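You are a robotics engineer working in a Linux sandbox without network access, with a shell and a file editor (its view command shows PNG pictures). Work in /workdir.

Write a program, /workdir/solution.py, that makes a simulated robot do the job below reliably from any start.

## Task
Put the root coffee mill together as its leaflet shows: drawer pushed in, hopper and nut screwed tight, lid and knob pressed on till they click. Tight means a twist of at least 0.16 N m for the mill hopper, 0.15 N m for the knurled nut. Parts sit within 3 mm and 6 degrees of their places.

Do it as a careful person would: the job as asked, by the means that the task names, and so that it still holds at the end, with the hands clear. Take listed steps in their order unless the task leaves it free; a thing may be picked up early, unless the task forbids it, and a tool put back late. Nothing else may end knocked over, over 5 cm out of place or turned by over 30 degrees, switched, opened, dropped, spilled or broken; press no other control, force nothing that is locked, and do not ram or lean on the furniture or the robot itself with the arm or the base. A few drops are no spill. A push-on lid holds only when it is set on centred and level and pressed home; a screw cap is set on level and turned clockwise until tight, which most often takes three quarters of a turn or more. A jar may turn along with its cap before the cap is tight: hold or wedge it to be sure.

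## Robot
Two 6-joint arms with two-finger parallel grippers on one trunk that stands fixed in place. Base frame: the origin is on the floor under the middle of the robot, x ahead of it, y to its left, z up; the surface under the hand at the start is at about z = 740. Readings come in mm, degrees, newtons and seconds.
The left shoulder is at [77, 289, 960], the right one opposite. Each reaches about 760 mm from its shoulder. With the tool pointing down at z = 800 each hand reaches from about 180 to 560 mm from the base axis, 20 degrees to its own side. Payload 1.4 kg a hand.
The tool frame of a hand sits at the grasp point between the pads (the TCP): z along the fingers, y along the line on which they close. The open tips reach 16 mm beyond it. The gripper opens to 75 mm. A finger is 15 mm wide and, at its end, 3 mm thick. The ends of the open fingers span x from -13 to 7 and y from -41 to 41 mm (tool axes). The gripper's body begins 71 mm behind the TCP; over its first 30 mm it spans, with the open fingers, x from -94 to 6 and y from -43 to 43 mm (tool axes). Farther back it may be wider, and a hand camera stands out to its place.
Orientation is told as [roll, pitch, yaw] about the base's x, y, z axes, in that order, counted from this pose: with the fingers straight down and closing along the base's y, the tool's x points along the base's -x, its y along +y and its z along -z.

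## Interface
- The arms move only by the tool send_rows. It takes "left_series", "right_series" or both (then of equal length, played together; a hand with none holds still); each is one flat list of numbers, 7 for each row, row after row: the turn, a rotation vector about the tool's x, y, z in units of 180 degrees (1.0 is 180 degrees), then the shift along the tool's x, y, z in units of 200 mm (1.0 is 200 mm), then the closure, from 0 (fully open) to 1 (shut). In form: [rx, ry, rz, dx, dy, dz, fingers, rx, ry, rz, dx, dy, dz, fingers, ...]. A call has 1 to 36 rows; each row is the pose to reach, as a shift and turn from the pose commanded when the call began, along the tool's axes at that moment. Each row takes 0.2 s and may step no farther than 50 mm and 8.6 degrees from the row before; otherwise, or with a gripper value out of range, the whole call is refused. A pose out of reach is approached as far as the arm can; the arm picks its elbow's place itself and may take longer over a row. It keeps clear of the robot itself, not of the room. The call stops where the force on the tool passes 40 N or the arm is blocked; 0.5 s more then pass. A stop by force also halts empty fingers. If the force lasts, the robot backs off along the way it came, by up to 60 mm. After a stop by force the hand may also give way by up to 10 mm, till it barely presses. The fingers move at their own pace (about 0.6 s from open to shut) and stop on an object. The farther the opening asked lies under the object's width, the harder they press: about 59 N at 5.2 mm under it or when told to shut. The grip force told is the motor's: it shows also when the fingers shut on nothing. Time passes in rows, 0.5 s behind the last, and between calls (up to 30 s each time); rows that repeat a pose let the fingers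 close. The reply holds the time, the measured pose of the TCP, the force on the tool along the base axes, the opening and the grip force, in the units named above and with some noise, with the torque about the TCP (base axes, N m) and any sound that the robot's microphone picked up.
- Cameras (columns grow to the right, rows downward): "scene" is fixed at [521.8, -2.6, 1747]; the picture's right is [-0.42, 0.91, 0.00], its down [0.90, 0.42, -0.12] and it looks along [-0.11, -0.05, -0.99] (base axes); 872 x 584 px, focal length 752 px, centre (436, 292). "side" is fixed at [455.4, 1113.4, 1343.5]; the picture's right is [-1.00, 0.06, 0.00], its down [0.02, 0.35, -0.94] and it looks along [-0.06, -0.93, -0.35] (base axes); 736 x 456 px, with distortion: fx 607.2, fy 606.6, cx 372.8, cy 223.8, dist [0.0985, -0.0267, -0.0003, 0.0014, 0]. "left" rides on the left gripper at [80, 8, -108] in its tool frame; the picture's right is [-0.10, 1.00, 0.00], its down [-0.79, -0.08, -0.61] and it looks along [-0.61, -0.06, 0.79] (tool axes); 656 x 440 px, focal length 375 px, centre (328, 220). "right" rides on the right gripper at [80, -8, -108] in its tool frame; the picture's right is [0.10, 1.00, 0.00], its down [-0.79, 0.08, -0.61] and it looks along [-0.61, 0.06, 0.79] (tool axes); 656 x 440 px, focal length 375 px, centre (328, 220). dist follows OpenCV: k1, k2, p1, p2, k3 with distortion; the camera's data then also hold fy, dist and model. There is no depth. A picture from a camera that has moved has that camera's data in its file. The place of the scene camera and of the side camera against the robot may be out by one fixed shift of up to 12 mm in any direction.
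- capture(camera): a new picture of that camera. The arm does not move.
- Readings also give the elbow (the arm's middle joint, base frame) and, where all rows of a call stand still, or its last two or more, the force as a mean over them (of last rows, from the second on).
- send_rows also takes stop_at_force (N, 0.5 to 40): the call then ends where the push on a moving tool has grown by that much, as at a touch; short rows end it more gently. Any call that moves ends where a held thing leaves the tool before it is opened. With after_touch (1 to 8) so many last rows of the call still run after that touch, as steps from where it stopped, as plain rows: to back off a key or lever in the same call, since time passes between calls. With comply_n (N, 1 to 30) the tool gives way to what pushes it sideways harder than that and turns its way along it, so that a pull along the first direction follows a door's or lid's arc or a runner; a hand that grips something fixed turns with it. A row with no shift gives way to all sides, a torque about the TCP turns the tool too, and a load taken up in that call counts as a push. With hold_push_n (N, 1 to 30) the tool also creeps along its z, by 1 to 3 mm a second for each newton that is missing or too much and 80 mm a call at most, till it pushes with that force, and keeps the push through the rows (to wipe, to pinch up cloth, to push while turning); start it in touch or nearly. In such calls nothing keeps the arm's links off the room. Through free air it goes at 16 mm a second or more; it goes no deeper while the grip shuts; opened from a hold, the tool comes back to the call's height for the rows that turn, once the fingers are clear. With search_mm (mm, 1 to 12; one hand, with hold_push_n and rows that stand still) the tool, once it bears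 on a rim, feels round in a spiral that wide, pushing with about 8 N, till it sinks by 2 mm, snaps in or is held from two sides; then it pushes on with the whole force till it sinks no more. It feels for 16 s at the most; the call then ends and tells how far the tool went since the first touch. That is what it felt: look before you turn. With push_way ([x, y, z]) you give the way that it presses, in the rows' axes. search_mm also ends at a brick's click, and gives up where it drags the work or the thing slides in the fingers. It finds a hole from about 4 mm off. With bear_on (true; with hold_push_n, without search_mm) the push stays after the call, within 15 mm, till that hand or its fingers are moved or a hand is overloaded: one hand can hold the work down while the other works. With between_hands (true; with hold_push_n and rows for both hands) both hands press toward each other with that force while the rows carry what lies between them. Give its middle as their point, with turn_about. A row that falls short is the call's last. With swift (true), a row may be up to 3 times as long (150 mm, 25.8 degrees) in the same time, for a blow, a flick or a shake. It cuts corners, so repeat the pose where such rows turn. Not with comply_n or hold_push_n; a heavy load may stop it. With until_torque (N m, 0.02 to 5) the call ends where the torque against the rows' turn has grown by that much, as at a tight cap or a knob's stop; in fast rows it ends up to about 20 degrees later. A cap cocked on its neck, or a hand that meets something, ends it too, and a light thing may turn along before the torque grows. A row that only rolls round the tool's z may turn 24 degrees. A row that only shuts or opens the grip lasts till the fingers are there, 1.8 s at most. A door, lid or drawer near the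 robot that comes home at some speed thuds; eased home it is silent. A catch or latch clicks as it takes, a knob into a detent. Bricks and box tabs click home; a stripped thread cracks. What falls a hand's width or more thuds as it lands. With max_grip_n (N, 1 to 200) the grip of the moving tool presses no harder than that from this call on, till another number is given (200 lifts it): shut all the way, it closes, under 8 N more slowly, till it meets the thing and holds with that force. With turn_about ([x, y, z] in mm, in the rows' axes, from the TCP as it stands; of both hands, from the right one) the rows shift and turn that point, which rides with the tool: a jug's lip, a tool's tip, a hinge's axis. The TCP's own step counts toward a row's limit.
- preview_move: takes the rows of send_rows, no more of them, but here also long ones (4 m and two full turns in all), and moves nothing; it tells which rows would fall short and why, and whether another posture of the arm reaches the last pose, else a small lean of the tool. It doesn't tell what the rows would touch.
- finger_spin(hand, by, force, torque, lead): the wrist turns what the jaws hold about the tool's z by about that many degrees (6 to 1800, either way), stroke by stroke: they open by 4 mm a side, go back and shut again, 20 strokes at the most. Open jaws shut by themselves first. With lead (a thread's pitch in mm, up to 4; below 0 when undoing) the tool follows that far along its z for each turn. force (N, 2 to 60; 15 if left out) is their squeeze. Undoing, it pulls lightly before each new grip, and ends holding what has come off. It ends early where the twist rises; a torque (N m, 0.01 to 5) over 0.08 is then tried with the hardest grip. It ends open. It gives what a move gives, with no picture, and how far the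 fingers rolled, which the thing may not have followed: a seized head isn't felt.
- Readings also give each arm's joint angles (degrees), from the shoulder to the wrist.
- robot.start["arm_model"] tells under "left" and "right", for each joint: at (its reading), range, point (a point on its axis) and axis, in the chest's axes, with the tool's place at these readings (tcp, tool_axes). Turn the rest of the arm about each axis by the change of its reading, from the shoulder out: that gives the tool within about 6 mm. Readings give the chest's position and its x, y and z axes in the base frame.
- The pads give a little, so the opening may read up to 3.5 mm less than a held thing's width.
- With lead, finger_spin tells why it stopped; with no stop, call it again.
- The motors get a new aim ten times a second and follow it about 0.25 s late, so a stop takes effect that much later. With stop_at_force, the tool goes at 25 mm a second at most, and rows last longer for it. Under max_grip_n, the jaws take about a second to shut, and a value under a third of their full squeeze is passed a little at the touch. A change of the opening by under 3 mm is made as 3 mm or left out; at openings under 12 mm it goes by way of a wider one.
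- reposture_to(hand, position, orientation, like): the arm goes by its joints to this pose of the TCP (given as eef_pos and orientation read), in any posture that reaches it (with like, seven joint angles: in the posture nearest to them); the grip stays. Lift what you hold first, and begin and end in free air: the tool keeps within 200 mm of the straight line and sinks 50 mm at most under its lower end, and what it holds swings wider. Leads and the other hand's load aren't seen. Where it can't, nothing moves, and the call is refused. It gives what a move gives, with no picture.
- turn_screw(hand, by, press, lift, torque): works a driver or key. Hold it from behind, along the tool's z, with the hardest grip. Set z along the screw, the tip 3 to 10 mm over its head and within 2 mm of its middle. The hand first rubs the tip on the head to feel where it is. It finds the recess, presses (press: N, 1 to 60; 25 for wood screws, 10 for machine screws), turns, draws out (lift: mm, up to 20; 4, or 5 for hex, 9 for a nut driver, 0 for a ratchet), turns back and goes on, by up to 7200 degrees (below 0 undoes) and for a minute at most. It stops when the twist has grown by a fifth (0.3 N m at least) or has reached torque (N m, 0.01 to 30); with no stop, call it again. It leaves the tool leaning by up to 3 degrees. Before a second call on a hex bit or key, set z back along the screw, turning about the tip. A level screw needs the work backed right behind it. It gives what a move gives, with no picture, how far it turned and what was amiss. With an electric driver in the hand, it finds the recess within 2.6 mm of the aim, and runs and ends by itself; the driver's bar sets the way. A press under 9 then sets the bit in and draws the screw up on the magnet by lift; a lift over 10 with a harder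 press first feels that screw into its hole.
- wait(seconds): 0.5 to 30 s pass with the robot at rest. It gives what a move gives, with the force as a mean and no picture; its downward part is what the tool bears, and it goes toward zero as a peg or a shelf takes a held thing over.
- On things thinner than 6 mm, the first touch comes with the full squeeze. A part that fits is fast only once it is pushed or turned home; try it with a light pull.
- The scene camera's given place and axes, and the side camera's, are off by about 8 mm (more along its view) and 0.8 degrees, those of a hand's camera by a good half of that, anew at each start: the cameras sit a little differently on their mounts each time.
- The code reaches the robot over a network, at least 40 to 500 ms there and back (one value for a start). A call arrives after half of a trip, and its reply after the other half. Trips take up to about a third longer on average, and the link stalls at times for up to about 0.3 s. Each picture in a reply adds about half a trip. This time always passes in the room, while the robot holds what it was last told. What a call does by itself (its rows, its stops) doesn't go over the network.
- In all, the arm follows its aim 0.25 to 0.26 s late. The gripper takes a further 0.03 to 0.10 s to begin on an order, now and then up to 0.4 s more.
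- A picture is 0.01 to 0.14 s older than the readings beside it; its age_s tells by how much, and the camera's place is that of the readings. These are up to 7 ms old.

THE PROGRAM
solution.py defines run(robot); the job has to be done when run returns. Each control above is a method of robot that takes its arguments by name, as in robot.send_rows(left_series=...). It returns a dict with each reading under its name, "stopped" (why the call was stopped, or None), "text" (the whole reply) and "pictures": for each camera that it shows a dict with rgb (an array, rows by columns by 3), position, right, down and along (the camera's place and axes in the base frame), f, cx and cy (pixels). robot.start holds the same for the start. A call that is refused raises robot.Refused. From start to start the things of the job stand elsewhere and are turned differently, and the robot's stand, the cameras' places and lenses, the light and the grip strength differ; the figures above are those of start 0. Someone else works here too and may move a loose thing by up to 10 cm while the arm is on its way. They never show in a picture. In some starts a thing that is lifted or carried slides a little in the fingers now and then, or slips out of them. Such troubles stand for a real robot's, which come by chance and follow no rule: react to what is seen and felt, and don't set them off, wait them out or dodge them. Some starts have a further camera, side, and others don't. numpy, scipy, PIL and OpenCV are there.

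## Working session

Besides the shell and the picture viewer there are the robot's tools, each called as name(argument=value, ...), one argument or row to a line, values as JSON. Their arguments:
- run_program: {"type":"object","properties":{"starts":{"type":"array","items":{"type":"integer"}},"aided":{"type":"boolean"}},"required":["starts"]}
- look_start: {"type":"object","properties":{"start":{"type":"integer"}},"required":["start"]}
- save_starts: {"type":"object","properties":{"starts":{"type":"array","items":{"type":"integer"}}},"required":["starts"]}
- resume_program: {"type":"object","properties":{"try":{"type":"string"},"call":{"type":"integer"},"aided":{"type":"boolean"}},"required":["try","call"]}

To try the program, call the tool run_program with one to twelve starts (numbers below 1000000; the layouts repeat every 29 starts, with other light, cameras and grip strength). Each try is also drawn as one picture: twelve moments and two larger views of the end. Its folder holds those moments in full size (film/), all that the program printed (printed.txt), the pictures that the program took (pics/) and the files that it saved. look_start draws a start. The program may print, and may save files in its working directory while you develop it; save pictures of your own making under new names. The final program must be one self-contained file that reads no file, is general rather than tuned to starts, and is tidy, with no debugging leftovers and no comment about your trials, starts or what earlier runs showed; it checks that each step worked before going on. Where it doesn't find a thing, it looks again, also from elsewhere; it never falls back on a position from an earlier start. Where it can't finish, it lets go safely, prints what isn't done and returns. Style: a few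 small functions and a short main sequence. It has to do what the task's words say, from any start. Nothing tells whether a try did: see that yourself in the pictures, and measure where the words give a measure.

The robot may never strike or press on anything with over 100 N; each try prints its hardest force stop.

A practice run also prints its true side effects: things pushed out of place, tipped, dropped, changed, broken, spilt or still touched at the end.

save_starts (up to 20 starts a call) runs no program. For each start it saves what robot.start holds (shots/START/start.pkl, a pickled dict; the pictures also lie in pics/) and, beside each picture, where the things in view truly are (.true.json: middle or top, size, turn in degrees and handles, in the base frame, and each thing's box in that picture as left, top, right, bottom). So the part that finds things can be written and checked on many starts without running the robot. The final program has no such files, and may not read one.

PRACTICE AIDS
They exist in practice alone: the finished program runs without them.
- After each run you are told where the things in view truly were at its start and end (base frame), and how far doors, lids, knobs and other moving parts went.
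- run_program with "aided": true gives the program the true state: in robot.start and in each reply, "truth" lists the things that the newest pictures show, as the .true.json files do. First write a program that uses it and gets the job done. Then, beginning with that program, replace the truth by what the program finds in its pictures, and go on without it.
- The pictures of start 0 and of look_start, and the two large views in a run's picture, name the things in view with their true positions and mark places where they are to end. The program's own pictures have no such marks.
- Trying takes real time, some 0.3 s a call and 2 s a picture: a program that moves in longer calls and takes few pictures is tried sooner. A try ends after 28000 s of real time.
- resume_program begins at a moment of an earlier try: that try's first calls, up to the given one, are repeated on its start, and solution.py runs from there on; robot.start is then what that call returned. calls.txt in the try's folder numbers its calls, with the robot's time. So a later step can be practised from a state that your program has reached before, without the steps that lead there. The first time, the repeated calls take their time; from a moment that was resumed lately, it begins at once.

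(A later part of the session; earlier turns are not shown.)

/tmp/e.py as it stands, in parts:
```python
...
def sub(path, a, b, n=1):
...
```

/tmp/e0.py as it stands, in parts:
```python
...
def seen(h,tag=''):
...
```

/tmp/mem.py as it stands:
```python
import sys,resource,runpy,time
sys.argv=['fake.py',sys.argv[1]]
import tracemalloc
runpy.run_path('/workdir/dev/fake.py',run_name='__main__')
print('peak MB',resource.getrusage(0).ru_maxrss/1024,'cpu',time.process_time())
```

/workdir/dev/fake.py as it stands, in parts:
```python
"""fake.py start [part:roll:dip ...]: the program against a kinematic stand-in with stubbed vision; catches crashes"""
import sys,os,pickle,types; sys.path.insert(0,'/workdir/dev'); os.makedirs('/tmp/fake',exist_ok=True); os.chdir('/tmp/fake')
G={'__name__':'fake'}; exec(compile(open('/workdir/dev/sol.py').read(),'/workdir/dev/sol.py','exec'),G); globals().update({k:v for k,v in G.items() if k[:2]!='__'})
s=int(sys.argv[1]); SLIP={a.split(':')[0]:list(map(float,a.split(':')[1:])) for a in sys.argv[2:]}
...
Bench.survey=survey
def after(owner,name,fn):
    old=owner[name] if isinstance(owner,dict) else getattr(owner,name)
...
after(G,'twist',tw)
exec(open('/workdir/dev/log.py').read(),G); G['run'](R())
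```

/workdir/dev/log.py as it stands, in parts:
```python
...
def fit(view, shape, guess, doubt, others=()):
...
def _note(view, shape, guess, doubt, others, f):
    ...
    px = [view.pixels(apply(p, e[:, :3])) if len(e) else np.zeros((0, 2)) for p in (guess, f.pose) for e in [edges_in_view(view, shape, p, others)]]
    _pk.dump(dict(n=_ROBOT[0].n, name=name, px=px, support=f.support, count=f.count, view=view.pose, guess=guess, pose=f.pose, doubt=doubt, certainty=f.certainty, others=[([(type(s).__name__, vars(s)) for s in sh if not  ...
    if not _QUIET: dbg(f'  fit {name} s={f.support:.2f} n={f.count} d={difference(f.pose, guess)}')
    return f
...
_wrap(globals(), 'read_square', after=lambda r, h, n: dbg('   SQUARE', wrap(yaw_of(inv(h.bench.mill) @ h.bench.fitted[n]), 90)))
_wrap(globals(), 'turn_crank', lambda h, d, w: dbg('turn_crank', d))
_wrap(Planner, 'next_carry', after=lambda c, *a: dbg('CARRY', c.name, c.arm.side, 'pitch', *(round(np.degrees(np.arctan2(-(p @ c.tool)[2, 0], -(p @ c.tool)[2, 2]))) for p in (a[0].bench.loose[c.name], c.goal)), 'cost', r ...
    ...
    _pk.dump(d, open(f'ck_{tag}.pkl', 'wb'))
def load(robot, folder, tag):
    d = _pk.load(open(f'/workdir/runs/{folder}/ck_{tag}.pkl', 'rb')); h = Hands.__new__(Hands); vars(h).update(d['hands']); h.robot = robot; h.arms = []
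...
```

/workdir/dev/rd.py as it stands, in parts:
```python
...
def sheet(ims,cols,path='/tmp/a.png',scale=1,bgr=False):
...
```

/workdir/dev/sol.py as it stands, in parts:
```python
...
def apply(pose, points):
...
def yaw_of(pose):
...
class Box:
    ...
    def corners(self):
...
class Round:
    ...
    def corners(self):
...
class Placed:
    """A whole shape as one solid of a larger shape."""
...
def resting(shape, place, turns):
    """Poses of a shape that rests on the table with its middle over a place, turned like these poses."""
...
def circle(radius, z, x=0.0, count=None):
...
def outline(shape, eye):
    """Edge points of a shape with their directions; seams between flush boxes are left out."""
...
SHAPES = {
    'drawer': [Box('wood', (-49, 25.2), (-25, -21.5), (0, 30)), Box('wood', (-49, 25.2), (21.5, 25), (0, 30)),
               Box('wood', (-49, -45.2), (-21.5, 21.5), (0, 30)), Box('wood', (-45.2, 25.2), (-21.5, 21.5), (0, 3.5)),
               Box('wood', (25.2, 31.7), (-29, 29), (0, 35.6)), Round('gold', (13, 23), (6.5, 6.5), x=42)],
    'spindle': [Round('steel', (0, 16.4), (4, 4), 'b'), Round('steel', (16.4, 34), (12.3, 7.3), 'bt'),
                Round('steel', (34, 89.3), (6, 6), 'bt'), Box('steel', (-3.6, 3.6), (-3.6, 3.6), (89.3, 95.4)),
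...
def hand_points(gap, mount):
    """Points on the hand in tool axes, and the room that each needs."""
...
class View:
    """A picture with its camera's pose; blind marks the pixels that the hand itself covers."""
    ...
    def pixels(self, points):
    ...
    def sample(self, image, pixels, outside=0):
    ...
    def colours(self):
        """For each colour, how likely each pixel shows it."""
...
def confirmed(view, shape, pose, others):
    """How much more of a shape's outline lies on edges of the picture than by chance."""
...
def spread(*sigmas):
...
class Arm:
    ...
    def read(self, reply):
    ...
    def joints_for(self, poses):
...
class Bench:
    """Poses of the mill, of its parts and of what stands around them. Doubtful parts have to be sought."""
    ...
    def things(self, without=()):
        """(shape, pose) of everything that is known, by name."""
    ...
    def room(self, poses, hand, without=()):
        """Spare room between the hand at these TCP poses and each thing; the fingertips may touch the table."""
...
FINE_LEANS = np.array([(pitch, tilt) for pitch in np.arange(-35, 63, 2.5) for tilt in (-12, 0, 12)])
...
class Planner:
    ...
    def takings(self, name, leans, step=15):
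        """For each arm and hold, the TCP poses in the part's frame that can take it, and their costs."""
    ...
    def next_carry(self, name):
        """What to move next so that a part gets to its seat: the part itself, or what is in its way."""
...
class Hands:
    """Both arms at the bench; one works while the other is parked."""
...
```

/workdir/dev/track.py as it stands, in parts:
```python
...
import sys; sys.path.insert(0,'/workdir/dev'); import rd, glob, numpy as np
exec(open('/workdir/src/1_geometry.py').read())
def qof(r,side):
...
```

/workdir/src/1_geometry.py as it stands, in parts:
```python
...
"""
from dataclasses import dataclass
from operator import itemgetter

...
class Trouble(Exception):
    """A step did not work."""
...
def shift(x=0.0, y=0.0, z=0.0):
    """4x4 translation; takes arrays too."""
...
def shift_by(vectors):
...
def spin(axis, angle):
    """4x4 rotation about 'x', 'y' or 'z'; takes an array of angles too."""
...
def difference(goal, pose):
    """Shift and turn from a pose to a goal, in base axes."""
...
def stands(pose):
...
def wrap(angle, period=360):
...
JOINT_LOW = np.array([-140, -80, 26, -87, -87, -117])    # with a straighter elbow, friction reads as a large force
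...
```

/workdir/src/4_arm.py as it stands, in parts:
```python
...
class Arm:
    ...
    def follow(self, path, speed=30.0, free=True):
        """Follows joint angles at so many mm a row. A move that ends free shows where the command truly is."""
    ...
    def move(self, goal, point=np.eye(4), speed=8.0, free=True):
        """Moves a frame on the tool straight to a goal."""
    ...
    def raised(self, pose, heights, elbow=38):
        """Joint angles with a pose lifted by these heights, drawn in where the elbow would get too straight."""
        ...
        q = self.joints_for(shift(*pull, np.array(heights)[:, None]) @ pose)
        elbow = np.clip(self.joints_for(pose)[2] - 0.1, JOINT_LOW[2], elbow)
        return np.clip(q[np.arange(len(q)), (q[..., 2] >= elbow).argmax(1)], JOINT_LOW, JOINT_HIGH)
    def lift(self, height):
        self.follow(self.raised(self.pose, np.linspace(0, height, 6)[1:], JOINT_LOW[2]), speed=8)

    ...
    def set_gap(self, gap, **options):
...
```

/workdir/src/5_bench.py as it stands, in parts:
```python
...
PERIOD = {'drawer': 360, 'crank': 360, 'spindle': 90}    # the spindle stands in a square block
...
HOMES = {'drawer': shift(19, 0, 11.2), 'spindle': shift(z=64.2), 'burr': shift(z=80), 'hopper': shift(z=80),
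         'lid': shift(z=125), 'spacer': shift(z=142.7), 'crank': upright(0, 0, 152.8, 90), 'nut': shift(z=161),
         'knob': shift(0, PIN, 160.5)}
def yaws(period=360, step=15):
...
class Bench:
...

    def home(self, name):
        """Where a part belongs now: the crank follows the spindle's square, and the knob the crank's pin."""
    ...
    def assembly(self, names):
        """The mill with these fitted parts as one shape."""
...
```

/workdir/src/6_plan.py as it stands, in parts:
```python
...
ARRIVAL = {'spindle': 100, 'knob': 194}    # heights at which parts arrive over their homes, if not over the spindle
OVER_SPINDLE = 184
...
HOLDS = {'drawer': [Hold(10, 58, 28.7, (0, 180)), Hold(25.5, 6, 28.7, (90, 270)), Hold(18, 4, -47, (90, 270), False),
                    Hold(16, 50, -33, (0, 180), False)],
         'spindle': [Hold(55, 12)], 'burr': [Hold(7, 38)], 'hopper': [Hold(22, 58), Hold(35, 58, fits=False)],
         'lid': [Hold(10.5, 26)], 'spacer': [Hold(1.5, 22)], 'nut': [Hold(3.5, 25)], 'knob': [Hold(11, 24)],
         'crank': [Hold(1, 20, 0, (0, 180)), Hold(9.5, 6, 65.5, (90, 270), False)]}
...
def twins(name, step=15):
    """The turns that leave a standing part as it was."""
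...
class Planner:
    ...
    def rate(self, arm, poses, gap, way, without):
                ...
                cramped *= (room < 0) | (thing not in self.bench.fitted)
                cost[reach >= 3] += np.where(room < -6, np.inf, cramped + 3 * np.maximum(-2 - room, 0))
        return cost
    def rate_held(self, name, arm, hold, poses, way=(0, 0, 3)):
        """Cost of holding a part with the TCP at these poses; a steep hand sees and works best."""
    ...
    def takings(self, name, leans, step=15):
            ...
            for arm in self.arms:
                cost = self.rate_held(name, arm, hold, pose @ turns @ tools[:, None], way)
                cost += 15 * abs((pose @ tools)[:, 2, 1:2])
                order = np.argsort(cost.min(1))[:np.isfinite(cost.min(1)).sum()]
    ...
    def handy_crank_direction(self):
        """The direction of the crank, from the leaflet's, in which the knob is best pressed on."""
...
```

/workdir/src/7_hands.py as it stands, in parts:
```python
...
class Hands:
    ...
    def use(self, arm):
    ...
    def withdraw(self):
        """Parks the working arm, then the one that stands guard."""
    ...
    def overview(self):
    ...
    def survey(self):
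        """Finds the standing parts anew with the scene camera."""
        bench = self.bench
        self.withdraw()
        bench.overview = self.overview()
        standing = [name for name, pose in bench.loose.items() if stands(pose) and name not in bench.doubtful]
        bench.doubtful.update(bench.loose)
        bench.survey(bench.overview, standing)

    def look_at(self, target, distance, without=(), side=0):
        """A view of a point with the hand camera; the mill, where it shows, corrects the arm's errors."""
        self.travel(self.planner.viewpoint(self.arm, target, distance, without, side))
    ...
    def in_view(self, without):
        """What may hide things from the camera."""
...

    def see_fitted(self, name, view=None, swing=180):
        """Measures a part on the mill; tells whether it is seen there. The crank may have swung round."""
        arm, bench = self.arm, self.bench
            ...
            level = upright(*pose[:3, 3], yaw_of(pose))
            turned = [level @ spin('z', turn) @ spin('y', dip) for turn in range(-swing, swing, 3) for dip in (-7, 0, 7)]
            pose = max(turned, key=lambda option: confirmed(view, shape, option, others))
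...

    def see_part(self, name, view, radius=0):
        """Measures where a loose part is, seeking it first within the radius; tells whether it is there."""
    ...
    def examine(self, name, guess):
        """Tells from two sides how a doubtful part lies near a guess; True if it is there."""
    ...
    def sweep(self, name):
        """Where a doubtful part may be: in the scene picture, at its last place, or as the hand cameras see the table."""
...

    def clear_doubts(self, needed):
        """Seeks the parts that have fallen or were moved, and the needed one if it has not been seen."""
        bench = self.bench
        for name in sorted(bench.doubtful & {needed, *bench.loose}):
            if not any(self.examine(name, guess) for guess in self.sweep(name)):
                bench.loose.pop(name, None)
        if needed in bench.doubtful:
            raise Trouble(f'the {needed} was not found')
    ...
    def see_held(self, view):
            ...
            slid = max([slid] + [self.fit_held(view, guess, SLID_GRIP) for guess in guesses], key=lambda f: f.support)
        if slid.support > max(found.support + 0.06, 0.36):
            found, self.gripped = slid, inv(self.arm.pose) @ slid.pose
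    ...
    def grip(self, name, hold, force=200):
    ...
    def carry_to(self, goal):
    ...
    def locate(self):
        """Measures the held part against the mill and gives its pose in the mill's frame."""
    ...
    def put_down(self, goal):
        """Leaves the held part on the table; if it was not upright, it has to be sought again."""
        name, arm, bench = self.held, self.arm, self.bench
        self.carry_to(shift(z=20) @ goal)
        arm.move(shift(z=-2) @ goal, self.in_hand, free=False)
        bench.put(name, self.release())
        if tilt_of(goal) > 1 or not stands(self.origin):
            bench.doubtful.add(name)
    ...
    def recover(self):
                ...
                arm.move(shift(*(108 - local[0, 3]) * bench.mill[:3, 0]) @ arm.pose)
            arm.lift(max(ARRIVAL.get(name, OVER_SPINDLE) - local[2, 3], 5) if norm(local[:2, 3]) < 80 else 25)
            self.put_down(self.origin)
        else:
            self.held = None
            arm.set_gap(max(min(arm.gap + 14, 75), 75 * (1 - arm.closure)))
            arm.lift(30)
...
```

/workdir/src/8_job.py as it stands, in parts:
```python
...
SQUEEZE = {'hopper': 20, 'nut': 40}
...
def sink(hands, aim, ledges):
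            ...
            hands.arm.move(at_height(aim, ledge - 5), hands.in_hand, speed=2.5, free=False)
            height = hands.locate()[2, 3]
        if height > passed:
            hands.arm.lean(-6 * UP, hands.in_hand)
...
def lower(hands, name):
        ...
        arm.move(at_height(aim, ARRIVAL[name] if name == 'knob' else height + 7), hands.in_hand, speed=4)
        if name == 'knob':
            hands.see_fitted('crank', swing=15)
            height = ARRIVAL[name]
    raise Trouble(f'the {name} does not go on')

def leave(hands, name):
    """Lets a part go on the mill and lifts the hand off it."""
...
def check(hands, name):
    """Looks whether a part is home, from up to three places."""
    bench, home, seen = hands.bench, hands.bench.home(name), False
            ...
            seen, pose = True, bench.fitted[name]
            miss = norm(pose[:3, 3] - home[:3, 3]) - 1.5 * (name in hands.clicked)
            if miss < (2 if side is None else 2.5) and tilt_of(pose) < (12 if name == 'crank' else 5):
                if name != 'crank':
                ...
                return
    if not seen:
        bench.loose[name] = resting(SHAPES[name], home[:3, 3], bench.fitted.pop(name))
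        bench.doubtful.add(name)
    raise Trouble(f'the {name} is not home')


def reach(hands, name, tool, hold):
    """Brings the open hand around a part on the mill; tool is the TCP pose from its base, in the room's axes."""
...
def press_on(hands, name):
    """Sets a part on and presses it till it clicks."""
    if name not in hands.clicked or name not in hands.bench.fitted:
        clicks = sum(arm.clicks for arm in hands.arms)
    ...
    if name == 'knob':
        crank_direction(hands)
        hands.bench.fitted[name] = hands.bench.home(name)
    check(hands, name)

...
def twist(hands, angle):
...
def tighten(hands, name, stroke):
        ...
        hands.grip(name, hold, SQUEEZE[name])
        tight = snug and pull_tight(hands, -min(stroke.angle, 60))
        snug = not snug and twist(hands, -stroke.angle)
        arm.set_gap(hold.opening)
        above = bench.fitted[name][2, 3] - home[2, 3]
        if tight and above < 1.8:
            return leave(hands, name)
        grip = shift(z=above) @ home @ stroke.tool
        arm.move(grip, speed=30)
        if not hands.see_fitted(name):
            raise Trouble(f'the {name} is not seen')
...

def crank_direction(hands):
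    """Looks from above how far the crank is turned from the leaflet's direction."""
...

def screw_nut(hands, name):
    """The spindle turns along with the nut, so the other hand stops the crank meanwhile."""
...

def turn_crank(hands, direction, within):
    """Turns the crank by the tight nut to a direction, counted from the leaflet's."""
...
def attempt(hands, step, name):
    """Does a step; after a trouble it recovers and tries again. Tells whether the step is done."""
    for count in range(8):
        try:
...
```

View /tmp/a.png

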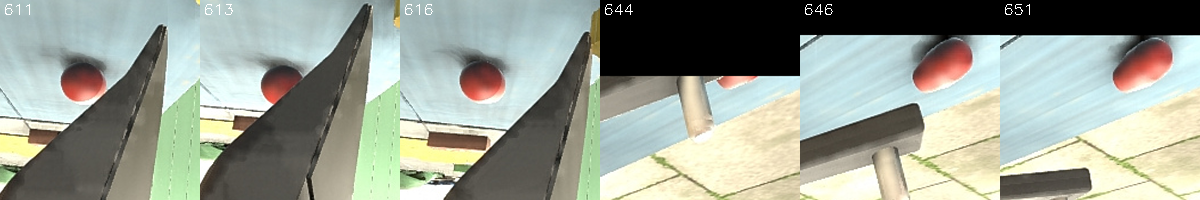

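```bash
cd /workdir/dev; export OMP_NUM_THREADS=1; cat > ck.py <<'E'
"""ck.get(folder, tag) -> G, hands from a checkpoint with the current sol.py"""
import os,types,sys,glob
def get(folder,tag):
    os.makedirs('/tmp/fake',exist_ok=True); os.chdir('/tmp/fake')
    G={'__name__':'fake'}; exec(compile(open('/workdir/dev/sol.py').read(),'/workdir/dev/sol.py','exec'),G)
    H=dict(G); src=open('/workdir/dev/log.py').read(); H.update(_pk=__import__('pickle'),_H=[]); exec(src[src.index('def load('):],H)
    return G,H['load'](types.SimpleNamespace(start={}),folder,tag)
E
cat > /tmp/p.py <<'E'
import sys; sys.path.insert(0,'/workdir/dev'); import ck, rd
G,h=ck.get('034_start7',5); globals().update(G); b=h.bench
c=h.planner.next_carry('spacer'); T=b.loose['spacer']@c.tool
print(c.cost,c.arm.joints_for(T),{k:v.round(1) for k,v in b.room(T[None],hand_points(c.hold.opening,c.arm.mount)).items()})
print(b.leaflet.round(2)); print(yaw_of(b.mill))
P=apply(T,hand_points(c.hold.opening,c.arm.mount)[0])
ims=[]
for ax in ((0,1),(0,2),(1,2)):
    im=np.full((500,500,3),255,np.uint8); ctr=np.array([600,-150,880])
    px=lambda p:((p-ctr)[:,ax]*(1,-1)*1.3+250).astype(np.int32)
    for n,(sh,pose) in b.things(['shelf']).items():
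        for s in sh: cv2.polylines(im,[cv2.convexHull(px(apply(pose,s.corners())))],True,(0,0,200) if n=='leaflet' else (90,90,90))
    for p in px(P): cv2.circle(im,tuple(map(int,p)),2,(200,0,0),-1)
    ims.append(im)
rd.sheet(ims,3,bgr=True)
for arm,hold,tools,cost in h.planner.takings('spacer',FINE_LEANS,4):
    for t,k in list(zip(tools,cost))[:6]:
        T=b.loose['spacer']@t; r=b.room(T[None],hand_points(hold.opening,arm.mount)); print(arm.side,k.round(1),arm.joints_for(T).round(),{n:float(r[n][0].round(1)) for n in ('mill','leaflet','table','hopper')})
E
python3 /tmp/p.py
```

```text
30.893279519924956 [  9.51  78.05  41.83  20.19  33.02 -27.79] {'knob': array([26.]), 'nut': array([26.]), 'crank': array([26.]), 'spacer': array([5.9]), 'drawer': array([13.7]), 'spindle': array([26.]), 'burr': array([23.8]), 'hopper': array([10.6]), 'lid': array([18.4]), 'mill': array([-5.8]), 'leaflet': array([1.5]), 'shelf': array([26.]), 'block': array([26.]), 'table': array([3.3])}
[[  -0.55   -0.75    0.37  621.16]
 [   0.62   -0.66   -0.42 -222.95]
 [   0.56    0.      0.83  740.  ]
 [   0.      0.      0.      1.  ]]
135.0
right 21.5 [  7.  84.  32.  24.  39. -17.] {'mill': -1.8, 'leaflet': 8.0, 'table': -3.6, 'hopper': 21.3}
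right 23.2 [ 10.  78.  42.  20.  33. -28.] {'mill': -5.8, 'leaflet': 1.5, 'table': 3.3, 'hopper': 10.6}
right 25.6 [  8.  82.  33.  25.  35. -14.] {'mill': -5.4, 'leaflet': 13.6, 'table': 3.4, 'hopper': 18.8}
right 34.3 [  9.  76.  47.  14.  35. -27.] {'mill': -5.4, 'leaflet': -2.4, 'table': -3.8, 'hopper': 10.4}
```

View /tmp/a.png

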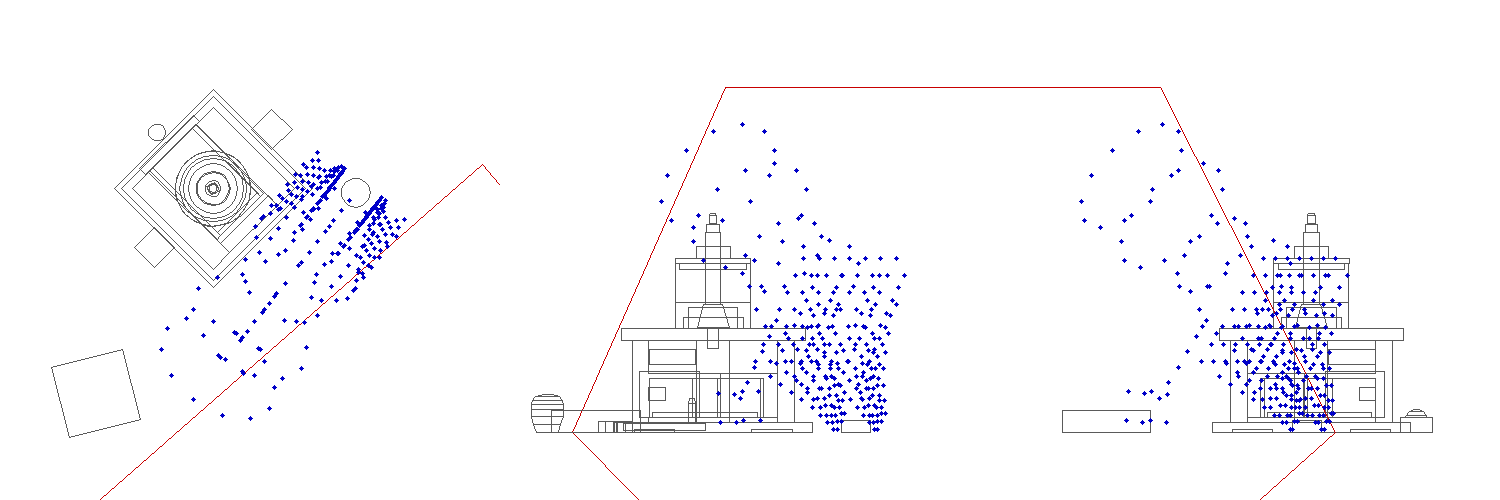

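```bash
cd /workdir; cat /tmp/e.py; cat > /tmp/ed1.py <<'E'
import sys; sys.path.insert(0,'/tmp'); from e import sub
G,P,H,J='src/1_geometry.py','src/6_plan.py','src/7_hands.py','src/8_job.py'
sub(G,"from dataclasses import dataclass\n","from contextlib import suppress\nfrom dataclasses import dataclass\n")
# memory
sub(P,"""                cost = self.rate_held(name, arm, hold, pose @ turns @ tools[:, None], way)
                cost += 15""","""                cost = np.vstack([self.rate_held(name, arm, hold, pose @ turns @ some[:, None], way)
                                  for some in np.array_split(tools, len(tools) // 20 + 1)])
                cost += 15""")
sub(P,"cramped + 3 * np.maximum(-2 - room, 0))","cramped + 1.5 * np.maximum(-2 - room, 0) ** 2)")
# survey / inspect
sub(H,'''        """Finds the standing parts anew with the scene camera."""
        bench = self.bench
        self.withdraw()
        bench.overview = self.overview()
        standing = [name for name, pose in bench.loose.items() if stands(pose) and name not in bench.doubtful]
        bench.doubtful.update(bench.loose)
        bench.survey(bench.overview, standing)
''','''        """Finds the standing parts anew with the scene camera."""
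        bench = self.bench
        self.withdraw()
        bench.overview = self.overview()
        standing = {name: pose for name, pose in bench.loose.items() if stands(pose) and name not in bench.doubtful}
        bench.doubtful.update(bench.loose)
        bench.survey(bench.overview, standing)
        for name, before in standing.items():
            bench.stayed(name, before)
''')
sub('src/5_bench.py','''    def home(self, name):''','''    def stayed(self, name, before):
        """Whether a loose part still has about this pose. One that has moved may also have tipped over."""
        moved = difference(self.loose[name], before)
        if norm(moved[:3]) > 12 and name != 'spindle':
            self.doubtful.add(name)
        return norm(moved[:3]) <= 12 and abs(wrap(moved[5], PERIOD.get(name, 360))) < 15

    def home(self, name):''')
sub(H,'''        if not seen:
            self.survey()
        moved = difference(bench.loose[name], before)
        if not seen and norm(moved[:3]) < 12:
            bench.doubtful.add(name)
        return seen and norm(moved[:3]) < 12 and abs(wrap(moved[5], 90 if name == 'spindle' else 360)) < 15
''','''        if not seen:
            self.survey()
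            if bench.stayed(name, before):
                bench.doubtful.add(name)
        return seen and bench.stayed(name, before)
''')
sub(H,'''    def clear_doubts(self, needed):
        """Seeks the parts that have fallen or were moved, and the needed one if it has not been seen."""
        bench = self.bench
        for name in sorted(bench.doubtful & {needed, *bench.loose}):
            if not any(self.examine(name, guess) for guess in self.sweep(name)):
                bench.loose.pop(name, None)
''','''    def seek(self, name):
        """Looks for a part on the table; tells whether it is found."""
        if not any(self.examine(name, guess) for guess in self.sweep(name)):
            self.bench.loose.pop(name, None)
        return name in self.bench.loose

    def clear_doubts(self, needed):
        """Seeks the parts that have fallen or were moved, and the needed one if it has not been seen."""
        bench = self.bench
        for name in sorted(bench.doubtful & {needed, *bench.loose}):
            self.seek(name)
''')
sub(H,"def see_fitted(self, name, view=None, swing=180):","def see_fitted(self, name, view=None):")
sub(H,"The crank may have swung round.","The crank may have swung a little.")
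sub(H,"range(-swing, swing, 3)","range(-12, 13, 3)")
sub(H,'''    def see_part(self, name, view, radius=0):''','''    def see_crank(self):
        """Finds with the scene camera how far the crank is turned from the leaflet's direction."""
        bench, riders = self.bench, [name for name in ('crank', 'knob') if name in self.bench.fitted]
        self.withdraw()
        view, axis = self.overview(), shift_by(bench.home('crank')[:3, 3])
        mill = bench.assembly([name for name in bench.fitted if name not in riders])
        view.pose = bench.mill @ inv(fit(view, mill, bench.mill, spread(2, 2, 1, 0.3, 0.3, 1.5)).pose) @ view.pose
        shape = [Placed(SHAPES[name], inv(HOMES['crank']) @ HOMES[name]) for name in riders]
        others = self.in_view(riders)
        guesses = sorted(axis @ yaws(360, 2), key=lambda pose: -confirmed(view, shape, pose, others))
        found = max((fit(view, shape, pose, spread(1, 1, 1, 0.5, 2, 2), others) for pose in guesses[:6]), key=merit)
        if found.support < 0.25:
            raise Trouble('the crank is not seen')
        for name in riders:
            bench.fitted[name] = axis @ spin('z', yaw_of(found.pose)) if name == 'crank' else bench.home(name)
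        return wrap(yaw_of(found.pose) - yaw_of(bench.mill @ HOMES['crank']))

    def see_part(self, name, view, radius=0):''')
sub(H,"if slid.support > max(found.support + 0.06, 0.36):","if slid.support > max(found.support + max(0.06, 0.8 / np.sqrt(slid.count + 1)), 0.36):")
sub(H,'''        self.carry_to(shift(z=20) @ goal)
        arm.move(shift(z=-2) @ goal, self.in_hand, free=False)
''','''        self.carry_to(shift(z=20) @ goal)
        with suppress(Trouble):
            arm.follow(arm.raised(goal @ inv(self.in_hand), np.linspace(16, -2, 5), 0), speed=8, free=False)
''')
sub('src/4_arm.py',"elbow = np.clip(self.joints_for(pose)[2] - 0.1, JOINT_LOW[2], elbow)","elbow = max(min(self.joints_for(pose)[2] - 0.1, elbow), JOINT_LOW[2])")
sub('src/4_arm.py',"np.linspace(0, height, 6)[1:], JOINT_LOW[2]), speed=8)","np.linspace(0, height, 6)[1:], 0), speed=8)")
sub(H,'''            arm.lift(max(ARRIVAL.get(name, OVER_SPINDLE) - local[2, 3], 5) if norm(local[:2, 3]) < 80 else 25)
            self.put_down(self.origin)
''','''            arm.lift(max(ARRIVAL.get(name, OVER_SPINDLE) - local[2, 3], 5) if norm(local[:2, 3]) < 80 else 25)
            goals = self.origin @ twins(name if stands(self.origin) else 'drawer')
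            cost = self.planner.rate_held(name, arm, self.carry.hold, goals @ inv(self.in_hand))
            self.put_down(goals[cost.argmin()])
''')
# job
sub(J,'''    height = hands.locate()[2, 3]
    for level in''','''    if name == 'knob':
        hands.see_fitted('crank')
    height = hands.locate()[2, 3]
    for level in''')
sub(J,"hands.see_fitted('crank', swing=15)","hands.see_fitted('crank')")
sub(J,'''            miss = norm(pose[:3, 3] - home[:3, 3]) - 1.5 * (name in hands.clicked)
''','''            miss = abs(pose[2, 3] - home[2, 3]) - 1.5 if name in hands.clicked else norm(pose[:3, 3] - home[:3, 3])
''')
sub(J,'''    if not seen:
        bench.loose[name] = resting(SHAPES[name], home[:3, 3], bench.fitted.pop(name))
        bench.doubtful.add(name)
    raise Trouble''','''    if not seen and name in hands.clicked:
        return
    if not seen and hands.seek(name):
        del bench.fitted[name]
    hands.clicked.discard(name)
    raise Trouble''')
sub(J,'''    """Looks whether a part is home, from up to three places."""''','''    """Looks whether a part is home, from up to three places. A click counts unless the pictures gainsay it."""''')
sub(J,"    if name not in hands.clicked or name not in hands.bench.fitted:","    if name not in hands.clicked:")
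sub(J,'''        crank_direction(hands)
        hands.bench.fitted[name] = hands.bench.home(name)
    check''','''        hands.see_crank()
    check''')
sub(J,'''        tight = snug and pull_tight(hands, -min(stroke.angle, 60))
        snug = not snug and twist(hands, -stroke.angle)
        arm.set_gap(hold.opening)
        above = bench.fitted[name][2, 3] - home[2, 3]
        if tight and above < 1.8:
''','''        above = bench.fitted[name][2, 3] - home[2, 3]
        tight = snug and pull_tight(hands, -min(stroke.angle, 60))
        snug = not snug and twist(hands, -stroke.angle) and above < 2.5
        arm.set_gap(hold.opening)
        if tight and above < 1.8:
''')
s=open(J).read(); a=s.index('def crank_direction'); b=s.index('def screw_nut'); open(J,'w').write(s[:a]+s[b:])
sub(J,'''    crank_direction(hands)
    stroke, stop''','''    hands.see_crank()
    stroke, stop''')
s=open(J).read(); a=s.index('def turn_crank'); b=s.index('STEPS = ')
open(J,'w').write(s[:a]+'''def turn_crank(hands, direction):
    """Turns the crank by the tight nut to a direction, counted from the leaflet's."""
    hold = HOLDS['nut'][0]
    for _ in range(10):
        angle = wrap(direction - hands.see_crank())
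        if abs(angle) < 3:
            return
        stroke = hands.planner.stroke('nut')
        angle = np.clip(angle, -stroke.angle, stroke.angle)
        hands.use(stroke.arm)
        reach(hands, 'nut', spin('z', yaw_of(hands.bench.mill) - (stroke.angle + angle) / 2) @ stroke.tool, hold)
        hands.grip('nut', hold, SQUEEZE['nut'])
        twist(hands, angle)
        hands.arm.set_gap(hold.opening)
        leave(hands, 'nut')
    raise Trouble('the crank does not turn to its place')


def press_knob(hands, name):
    if name not in hands.bench.fitted:
        hands.clear_doubts(name)
        turn_crank(hands, hands.planner.handy_crank_direction())
    press_on(hands, name)


def aim_crank(hands, name):
    turn_crank(hands, 0)


'''+s[b:])
sub(J,"for count in range(8):","for count in range(14):")
E
python3 /tmp/ed1.py; sed -i "s/lambda h, d, w: dbg('turn_crank', d))/lambda h, d: dbg('turn_crank', d))\n_wrap(Hands, 'see_crank', after=lambda r, h: dbg('   CRANK', round(r, 1)))/" dev/log.py; dev/build.sh dev/log.py
cd dev; python3 - <<'E'
import sys,glob,pickle,os; sys.path.insert(0,'/workdir/dev'); import rd
for p in sorted(glob.glob('/workdir/runs/0[23][0-9]*')):
    if os.path.exists(p+'/ck_7.pkl'):
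        n=pickle.load(open(p+'/ck_7.pkl','rb'))['n']; L=rd.load(p,False); print(p,n,[k for k,l in enumerate(L) if 'scene' in l[2]['pictures'] and k>n][:8])
E
```

```text
import re
def sub(path, a, b, n=1):
    s=open(path).read(); assert s.count(a)>=1, (path,a); assert n==0 or s.count(a)==n, (path,a,s.count(a)); open(path,'w').write(s.replace(a,b))
/workdir/runs/026_start0 317 [583, 628, 658, 688]
/workdir/runs/026_start1 521 [876, 905, 933, 960]
/workdir/runs/026_start4 340 [355, 645, 676, 706, 737]
/workdir/runs/026_start6 317 [602, 630, 657]
/workdir/runs/034_start2 466 [839, 840, 879, 880, 909, 910, 939, 940]
/workdir/runs/034_start7 606 []
```

```bash
cd /workdir/dev; export OMP_NUM_THREADS=1; cat > /tmp/p.py <<'E'
import sys,pickle,types,time; sys.path.insert(0,'/workdir/dev'); import rd
from sol import *
ims=[]
for run,n,knob in (('026_start0',583,0),('026_start1',876,0),('026_start4',645,0),('026_start6',602,0),('034_start2',839,1),('034_start2',839,0)):
    d=pickle.load(open(f'/workdir/runs/{run}/ck_7.pkl','rb')); L=rd.load('/workdir/runs/'+run,False); pc=dict(L[n][2]['pictures']['scene']); im=cv2.imdecode(np.frombuffer(pc['rgb'],np.uint8),1); pc['rgb']=im[...,::-1]
    h=Hands.__new__(Hands); h.held=None; h.bench=b=Bench.__new__(Bench); vars(b).update(d['bench']); b.fitted['nut']=b.home('nut'); b.loose={}
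    if knob: b.fitted['knob']=b.home('knob')
    v=View(pc); h.withdraw=lambda:0; h.overview=lambda:v
    import sol; F=[]; f0=fit
    sol.fit=lambda *a:(F.append(f0(*a)),F[-1])[1]
    t=time.time(); r=h.see_crank(); print(run,round(r,1),[(round(f.support,2),f.count,round(yaw_of(f.pose),1)) for f in F],difference(F[0].pose,b.mill).round(1),round(time.time()-t,1))
    c=v.pixels(b.fitted['crank'][None,:3,3])[0]; z=2.2; M=np.array([[z,0,200-z*c[0]],[0,z,200-z*c[1]]]); o=cv2.warpAffine(im,M,(400,400),flags=cv2.INTER_CUBIC)
    for u in v.pixels(apply(b.fitted['crank'],outline(SHAPES['crank'],np.array([0,1,900.]))[::2,:3]))*z+M[:,2]: o[int(round(u[1])),int(round(u[0]))]=(0,255,0)
    ims.append(o)
rd.sheet(ims,3,bgr=True)
E
python3 /tmp/p.py 2>&1 | sed 's/np.float64//g'
```

```text
026_start0 14.2 [((0.57), 1550, (134.8)), ((0.47), 223, (-120.6)), ((0.47), 222, (-120.7)), ((0.27), 224, (-138.0)), ((0.46), 223, (-120.5)), ((0.25), 219, (-136.0)), ((0.47), 223, (-120.8))] [-0.3  0.  -0.8  0.2  0.  -0.2] 2.5
026_start1 -2.1 [((0.45), 1773, (-179.1)), ((0.26), 249, (-93.1)), ((0.25), 246, (-92.9)), ((0.25), 248, (-92.6)), ((0.23), 236, (-95.7)), ((0.26), 246, (-92.1)), ((0.24), 235, (-96.0))] [-0.8 -0.6  0.  -0.3  0.4  0.9] 2.7
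026_start4 10.0 [((0.45), 1763, (179.5)), ((0.26), 221, (-80.0)), ((0.26), 221, (-80.6)), ((0.26), 221, (-79.6)), ((0.26), 223, (-79.0)), ((0.25), 225, (-78.1)), ((0.26), 223, (-81.1))] [-0.7  1.9 -0.9  0.8  0.6 -0.5] 2.6
026_start6 0.5 [((0.48), 1731, (135.6)), ((0.34), 226, (-134.2)), ((0.33), 230, (-133.6)), ((0.34), 225, (-134.5)), ((0.31), 233, (-133.0)), ((0.23), 239, (46.5)), ((0.21), 236, (47.4))] [ 0.1  2.7  3.1  0.5 -0.   0.6] 2.6
034_start2 -30.0 [((0.41), 1747, (-179.9)), ((0.47), 188, (-119.5)), ((0.47), 189, (-119.7)), ((0.45), 190, (-119.2)), ((0.47), 189, (-120.0)), ((0.4), 193, (-116.9)), ((0.47), 194, (-120.3))] [-2.6  1.8  2.6  0.9  0.7  0.1] 2.9
034_start2 -29.3 [((0.41), 1747, (-179.9)), ((0.33), 225, (-118.8)), ((0.34), 224, (-119.3)), ((0.32), 226, (-118.3)), ((0.32), 223, (-120.0)), ((0.17), 247, (101.2)), ((0.33), 222, (-119.6))] [-2.6  1.8  2.6  0.9  0.7  0.1] 2.6
```

View /tmp/a.png

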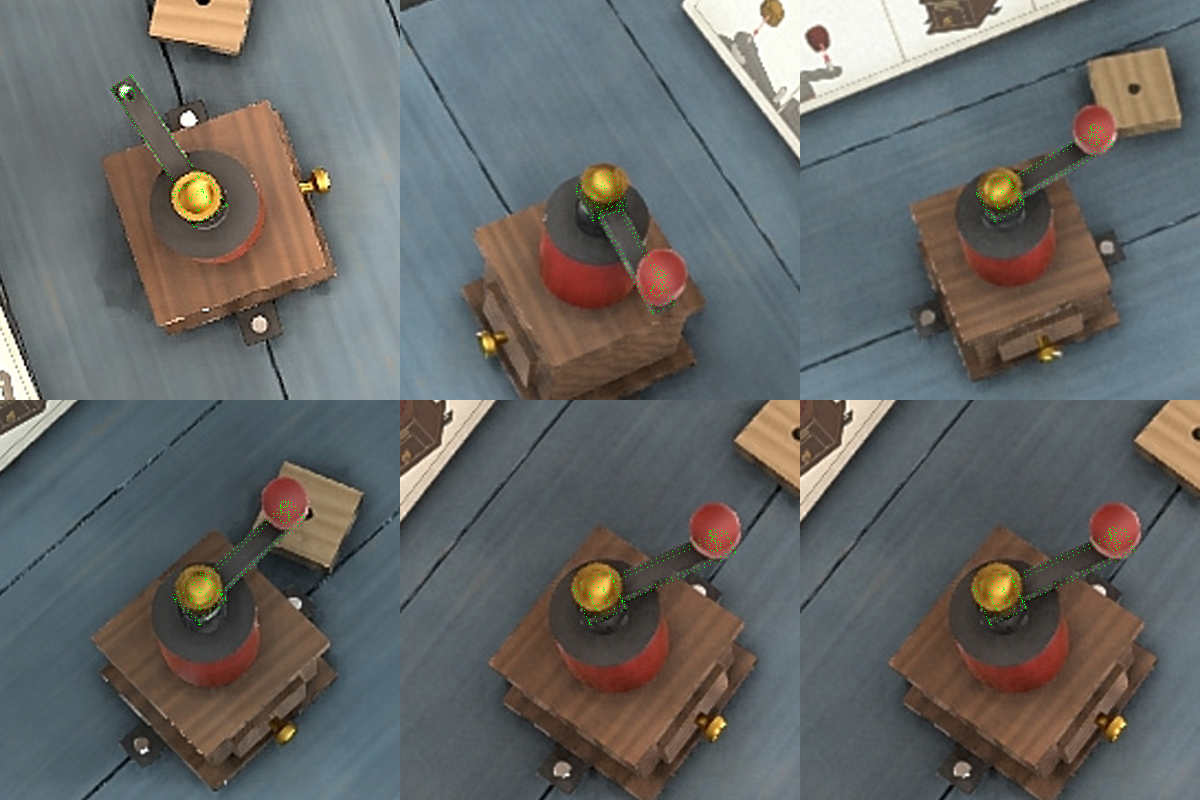

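```bash
cd /workdir; export OMP_NUM_THREADS=1; python3 - <<'E'
import sys; sys.path.insert(0,'/tmp'); from e import sub
sub('src/7_hands.py','''        guesses = sorted(axis @ yaws(360, 2), key=lambda pose: -confirmed(view, shape, pose, others))
        found = max((fit(view, shape, pose, spread(1, 1, 1, 0.5, 2, 2), others) for pose in guesses[:6]), key=merit)
        if found.support < 0.25:
''','''        guesses, colours = axis @ yaws(360, 2), view.colours()
        bar = view.pixels(apply(guesses, [(x, y, 7) for x in range(30, 60, 2) for y in (-3, 0, 3)]))
        iron = view.sample(colours['iron'] + colours['dark'], bar).mean(1)
        scores = iron * [confirmed(view, shape, pose, others) for pose in guesses]
        found = max((fit(view, shape, pose, spread(1, 1, 1, 0.5, 2, 2), others)
                     for pose in guesses[np.argsort(-scores)[:3]]), key=merit)
        if found.support < 0.25:
''')
E
dev/build.sh dev/log.py; cd dev; sed -i "s/('026_start1',876,0),('026_start4',645,0),('026_start6',602,0)/('026_start1',876,1),('026_start4',645,1),('026_start6',602,1)/" /tmp/p.py
python3 - <<'E'
s=open('/workdir/dev/sol.py').read().replace("        found = max((fit(view, shape, pose, spread(1, 1, 1, 0.5, 2, 2), others)\n","        k=scores.argmax(); far=abs(wrap(2*(np.arange(180)-k)))>14; print('iron',iron[k].round(2),iron[far].max().round(2),'score',scores[k].round(1),scores[far].max().round(1))\n        found = max((fit(view, shape, pose, spread(1, 1, 1, 0.5, 2, 2), others)\n")
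open('/workdir/dev/sol.py','w').write(s)
E
python3 /tmp/p.py 2>&1 | sed 's/np.float64//g'; cd ..; dev/build.sh dev/log.py
```

```text
iron 0.84 0.37 score 68.3 12.8
026_start0 14.3 [((0.57), 1550, (134.8)), ((0.47), 223, (-120.6)), ((0.47), 222, (-120.7)), ((0.46), 223, (-120.5))] [-0.3  0.  -0.8  0.2  0.  -0.2] 2.2
iron 0.43 0.43 score 30.7 4.5
026_start1 -3.1 [((0.45), 1773, (-179.1)), ((0.43), 219, (-92.9)), ((0.42), 218, (-92.8)), ((0.44), 219, (-93.1))] [-0.8 -0.6  0.  -0.3  0.4  0.9] 2.6
iron 0.68 0.25 score 44.4 2.2
026_start4 9.5 [((0.45), 1763, (179.5)), ((0.42), 195, (-80.5)), ((0.42), 188, (-81.0)), ((0.41), 198, (-80.0))] [-0.7  1.9 -0.9  0.8  0.6 -0.5] 2.6
iron 0.72 0.61 score 54.5 12.6
026_start6 0.1 [((0.48), 1731, (135.6)), ((0.47), 182, (-134.6)), ((0.46), 182, (-134.2)), ((0.48), 182, (-134.9))] [ 0.1  2.7  3.1  0.5 -0.   0.6] 2.6
iron 0.7 0.43 score 46.0 4.6
034_start2 -29.5 [((0.41), 1747, (-179.9)), ((0.47), 188, (-119.5)), ((0.47), 189, (-119.7)), ((0.45), 190, (-119.2))] [-2.6  1.8  2.6  0.9  0.7  0.1] 2.8
iron 0.7 0.43 score 34.3 3.4
034_start2 -29.3 [((0.41), 1747, (-179.9)), ((0.33), 225, (-118.8)), ((0.34), 224, (-119.3)), ((0.32), 226, (-118.3))] [-2.6  1.8  2.6  0.9  0.7  0.1] 2.5
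```

```bash
cd /workdir; export OMP_NUM_THREADS=1; python3 - <<'E'
import sys; sys.path.insert(0,'/tmp'); from e import sub
sub('src/7_hands.py',"        if found.support < 0.25:\n            raise Trouble('the crank","        if found.support < 0.2:\n            raise Trouble('the crank")
sub('dev/fake.py',"def after(owner","""def see_crank(h):
    h.withdraw(); b=h.bench
    if 'knob' in b.fitted: b.fitted['knob']=b.home('knob')
    return wrap(yaw_of(b.fitted['crank'])-yaw_of(b.mill@HOMES['crank']))
Hands.see_crank=see_crank
def after(owner""")
E
dev/build.sh dev/log.py; cd dev; (python3 /tmp/mem.py 2 | tail -3) & (python3 fake.py 7 knob:0:90 | tail -3; grep CARRY /tmp/fake/dbg.txt | tail -5); wait
```

```text
The mill is put together.
peak MB 172.21484375 cpu 33.640706368
Trouble with the knob: the right arm did not arrive: left the tool
The mill is put together.
[263] CARRY crank right pitch 38 38 cost 3.0 tip 1 SEAT
[295] CARRY nut left pitch 30 30 cost 2.4 tip 4 SEAT
[362] CARRY knob right pitch 23 23 cost 1.4 tip 11 SEAT
[387] CARRY knob right pitch 50 -35 cost 8.4 tip 6 ('aside', array([309.7, -79.5]), 5)
[410] CARRY knob right pitch 23 23 cost 1.1 tip 11 SEAT
```

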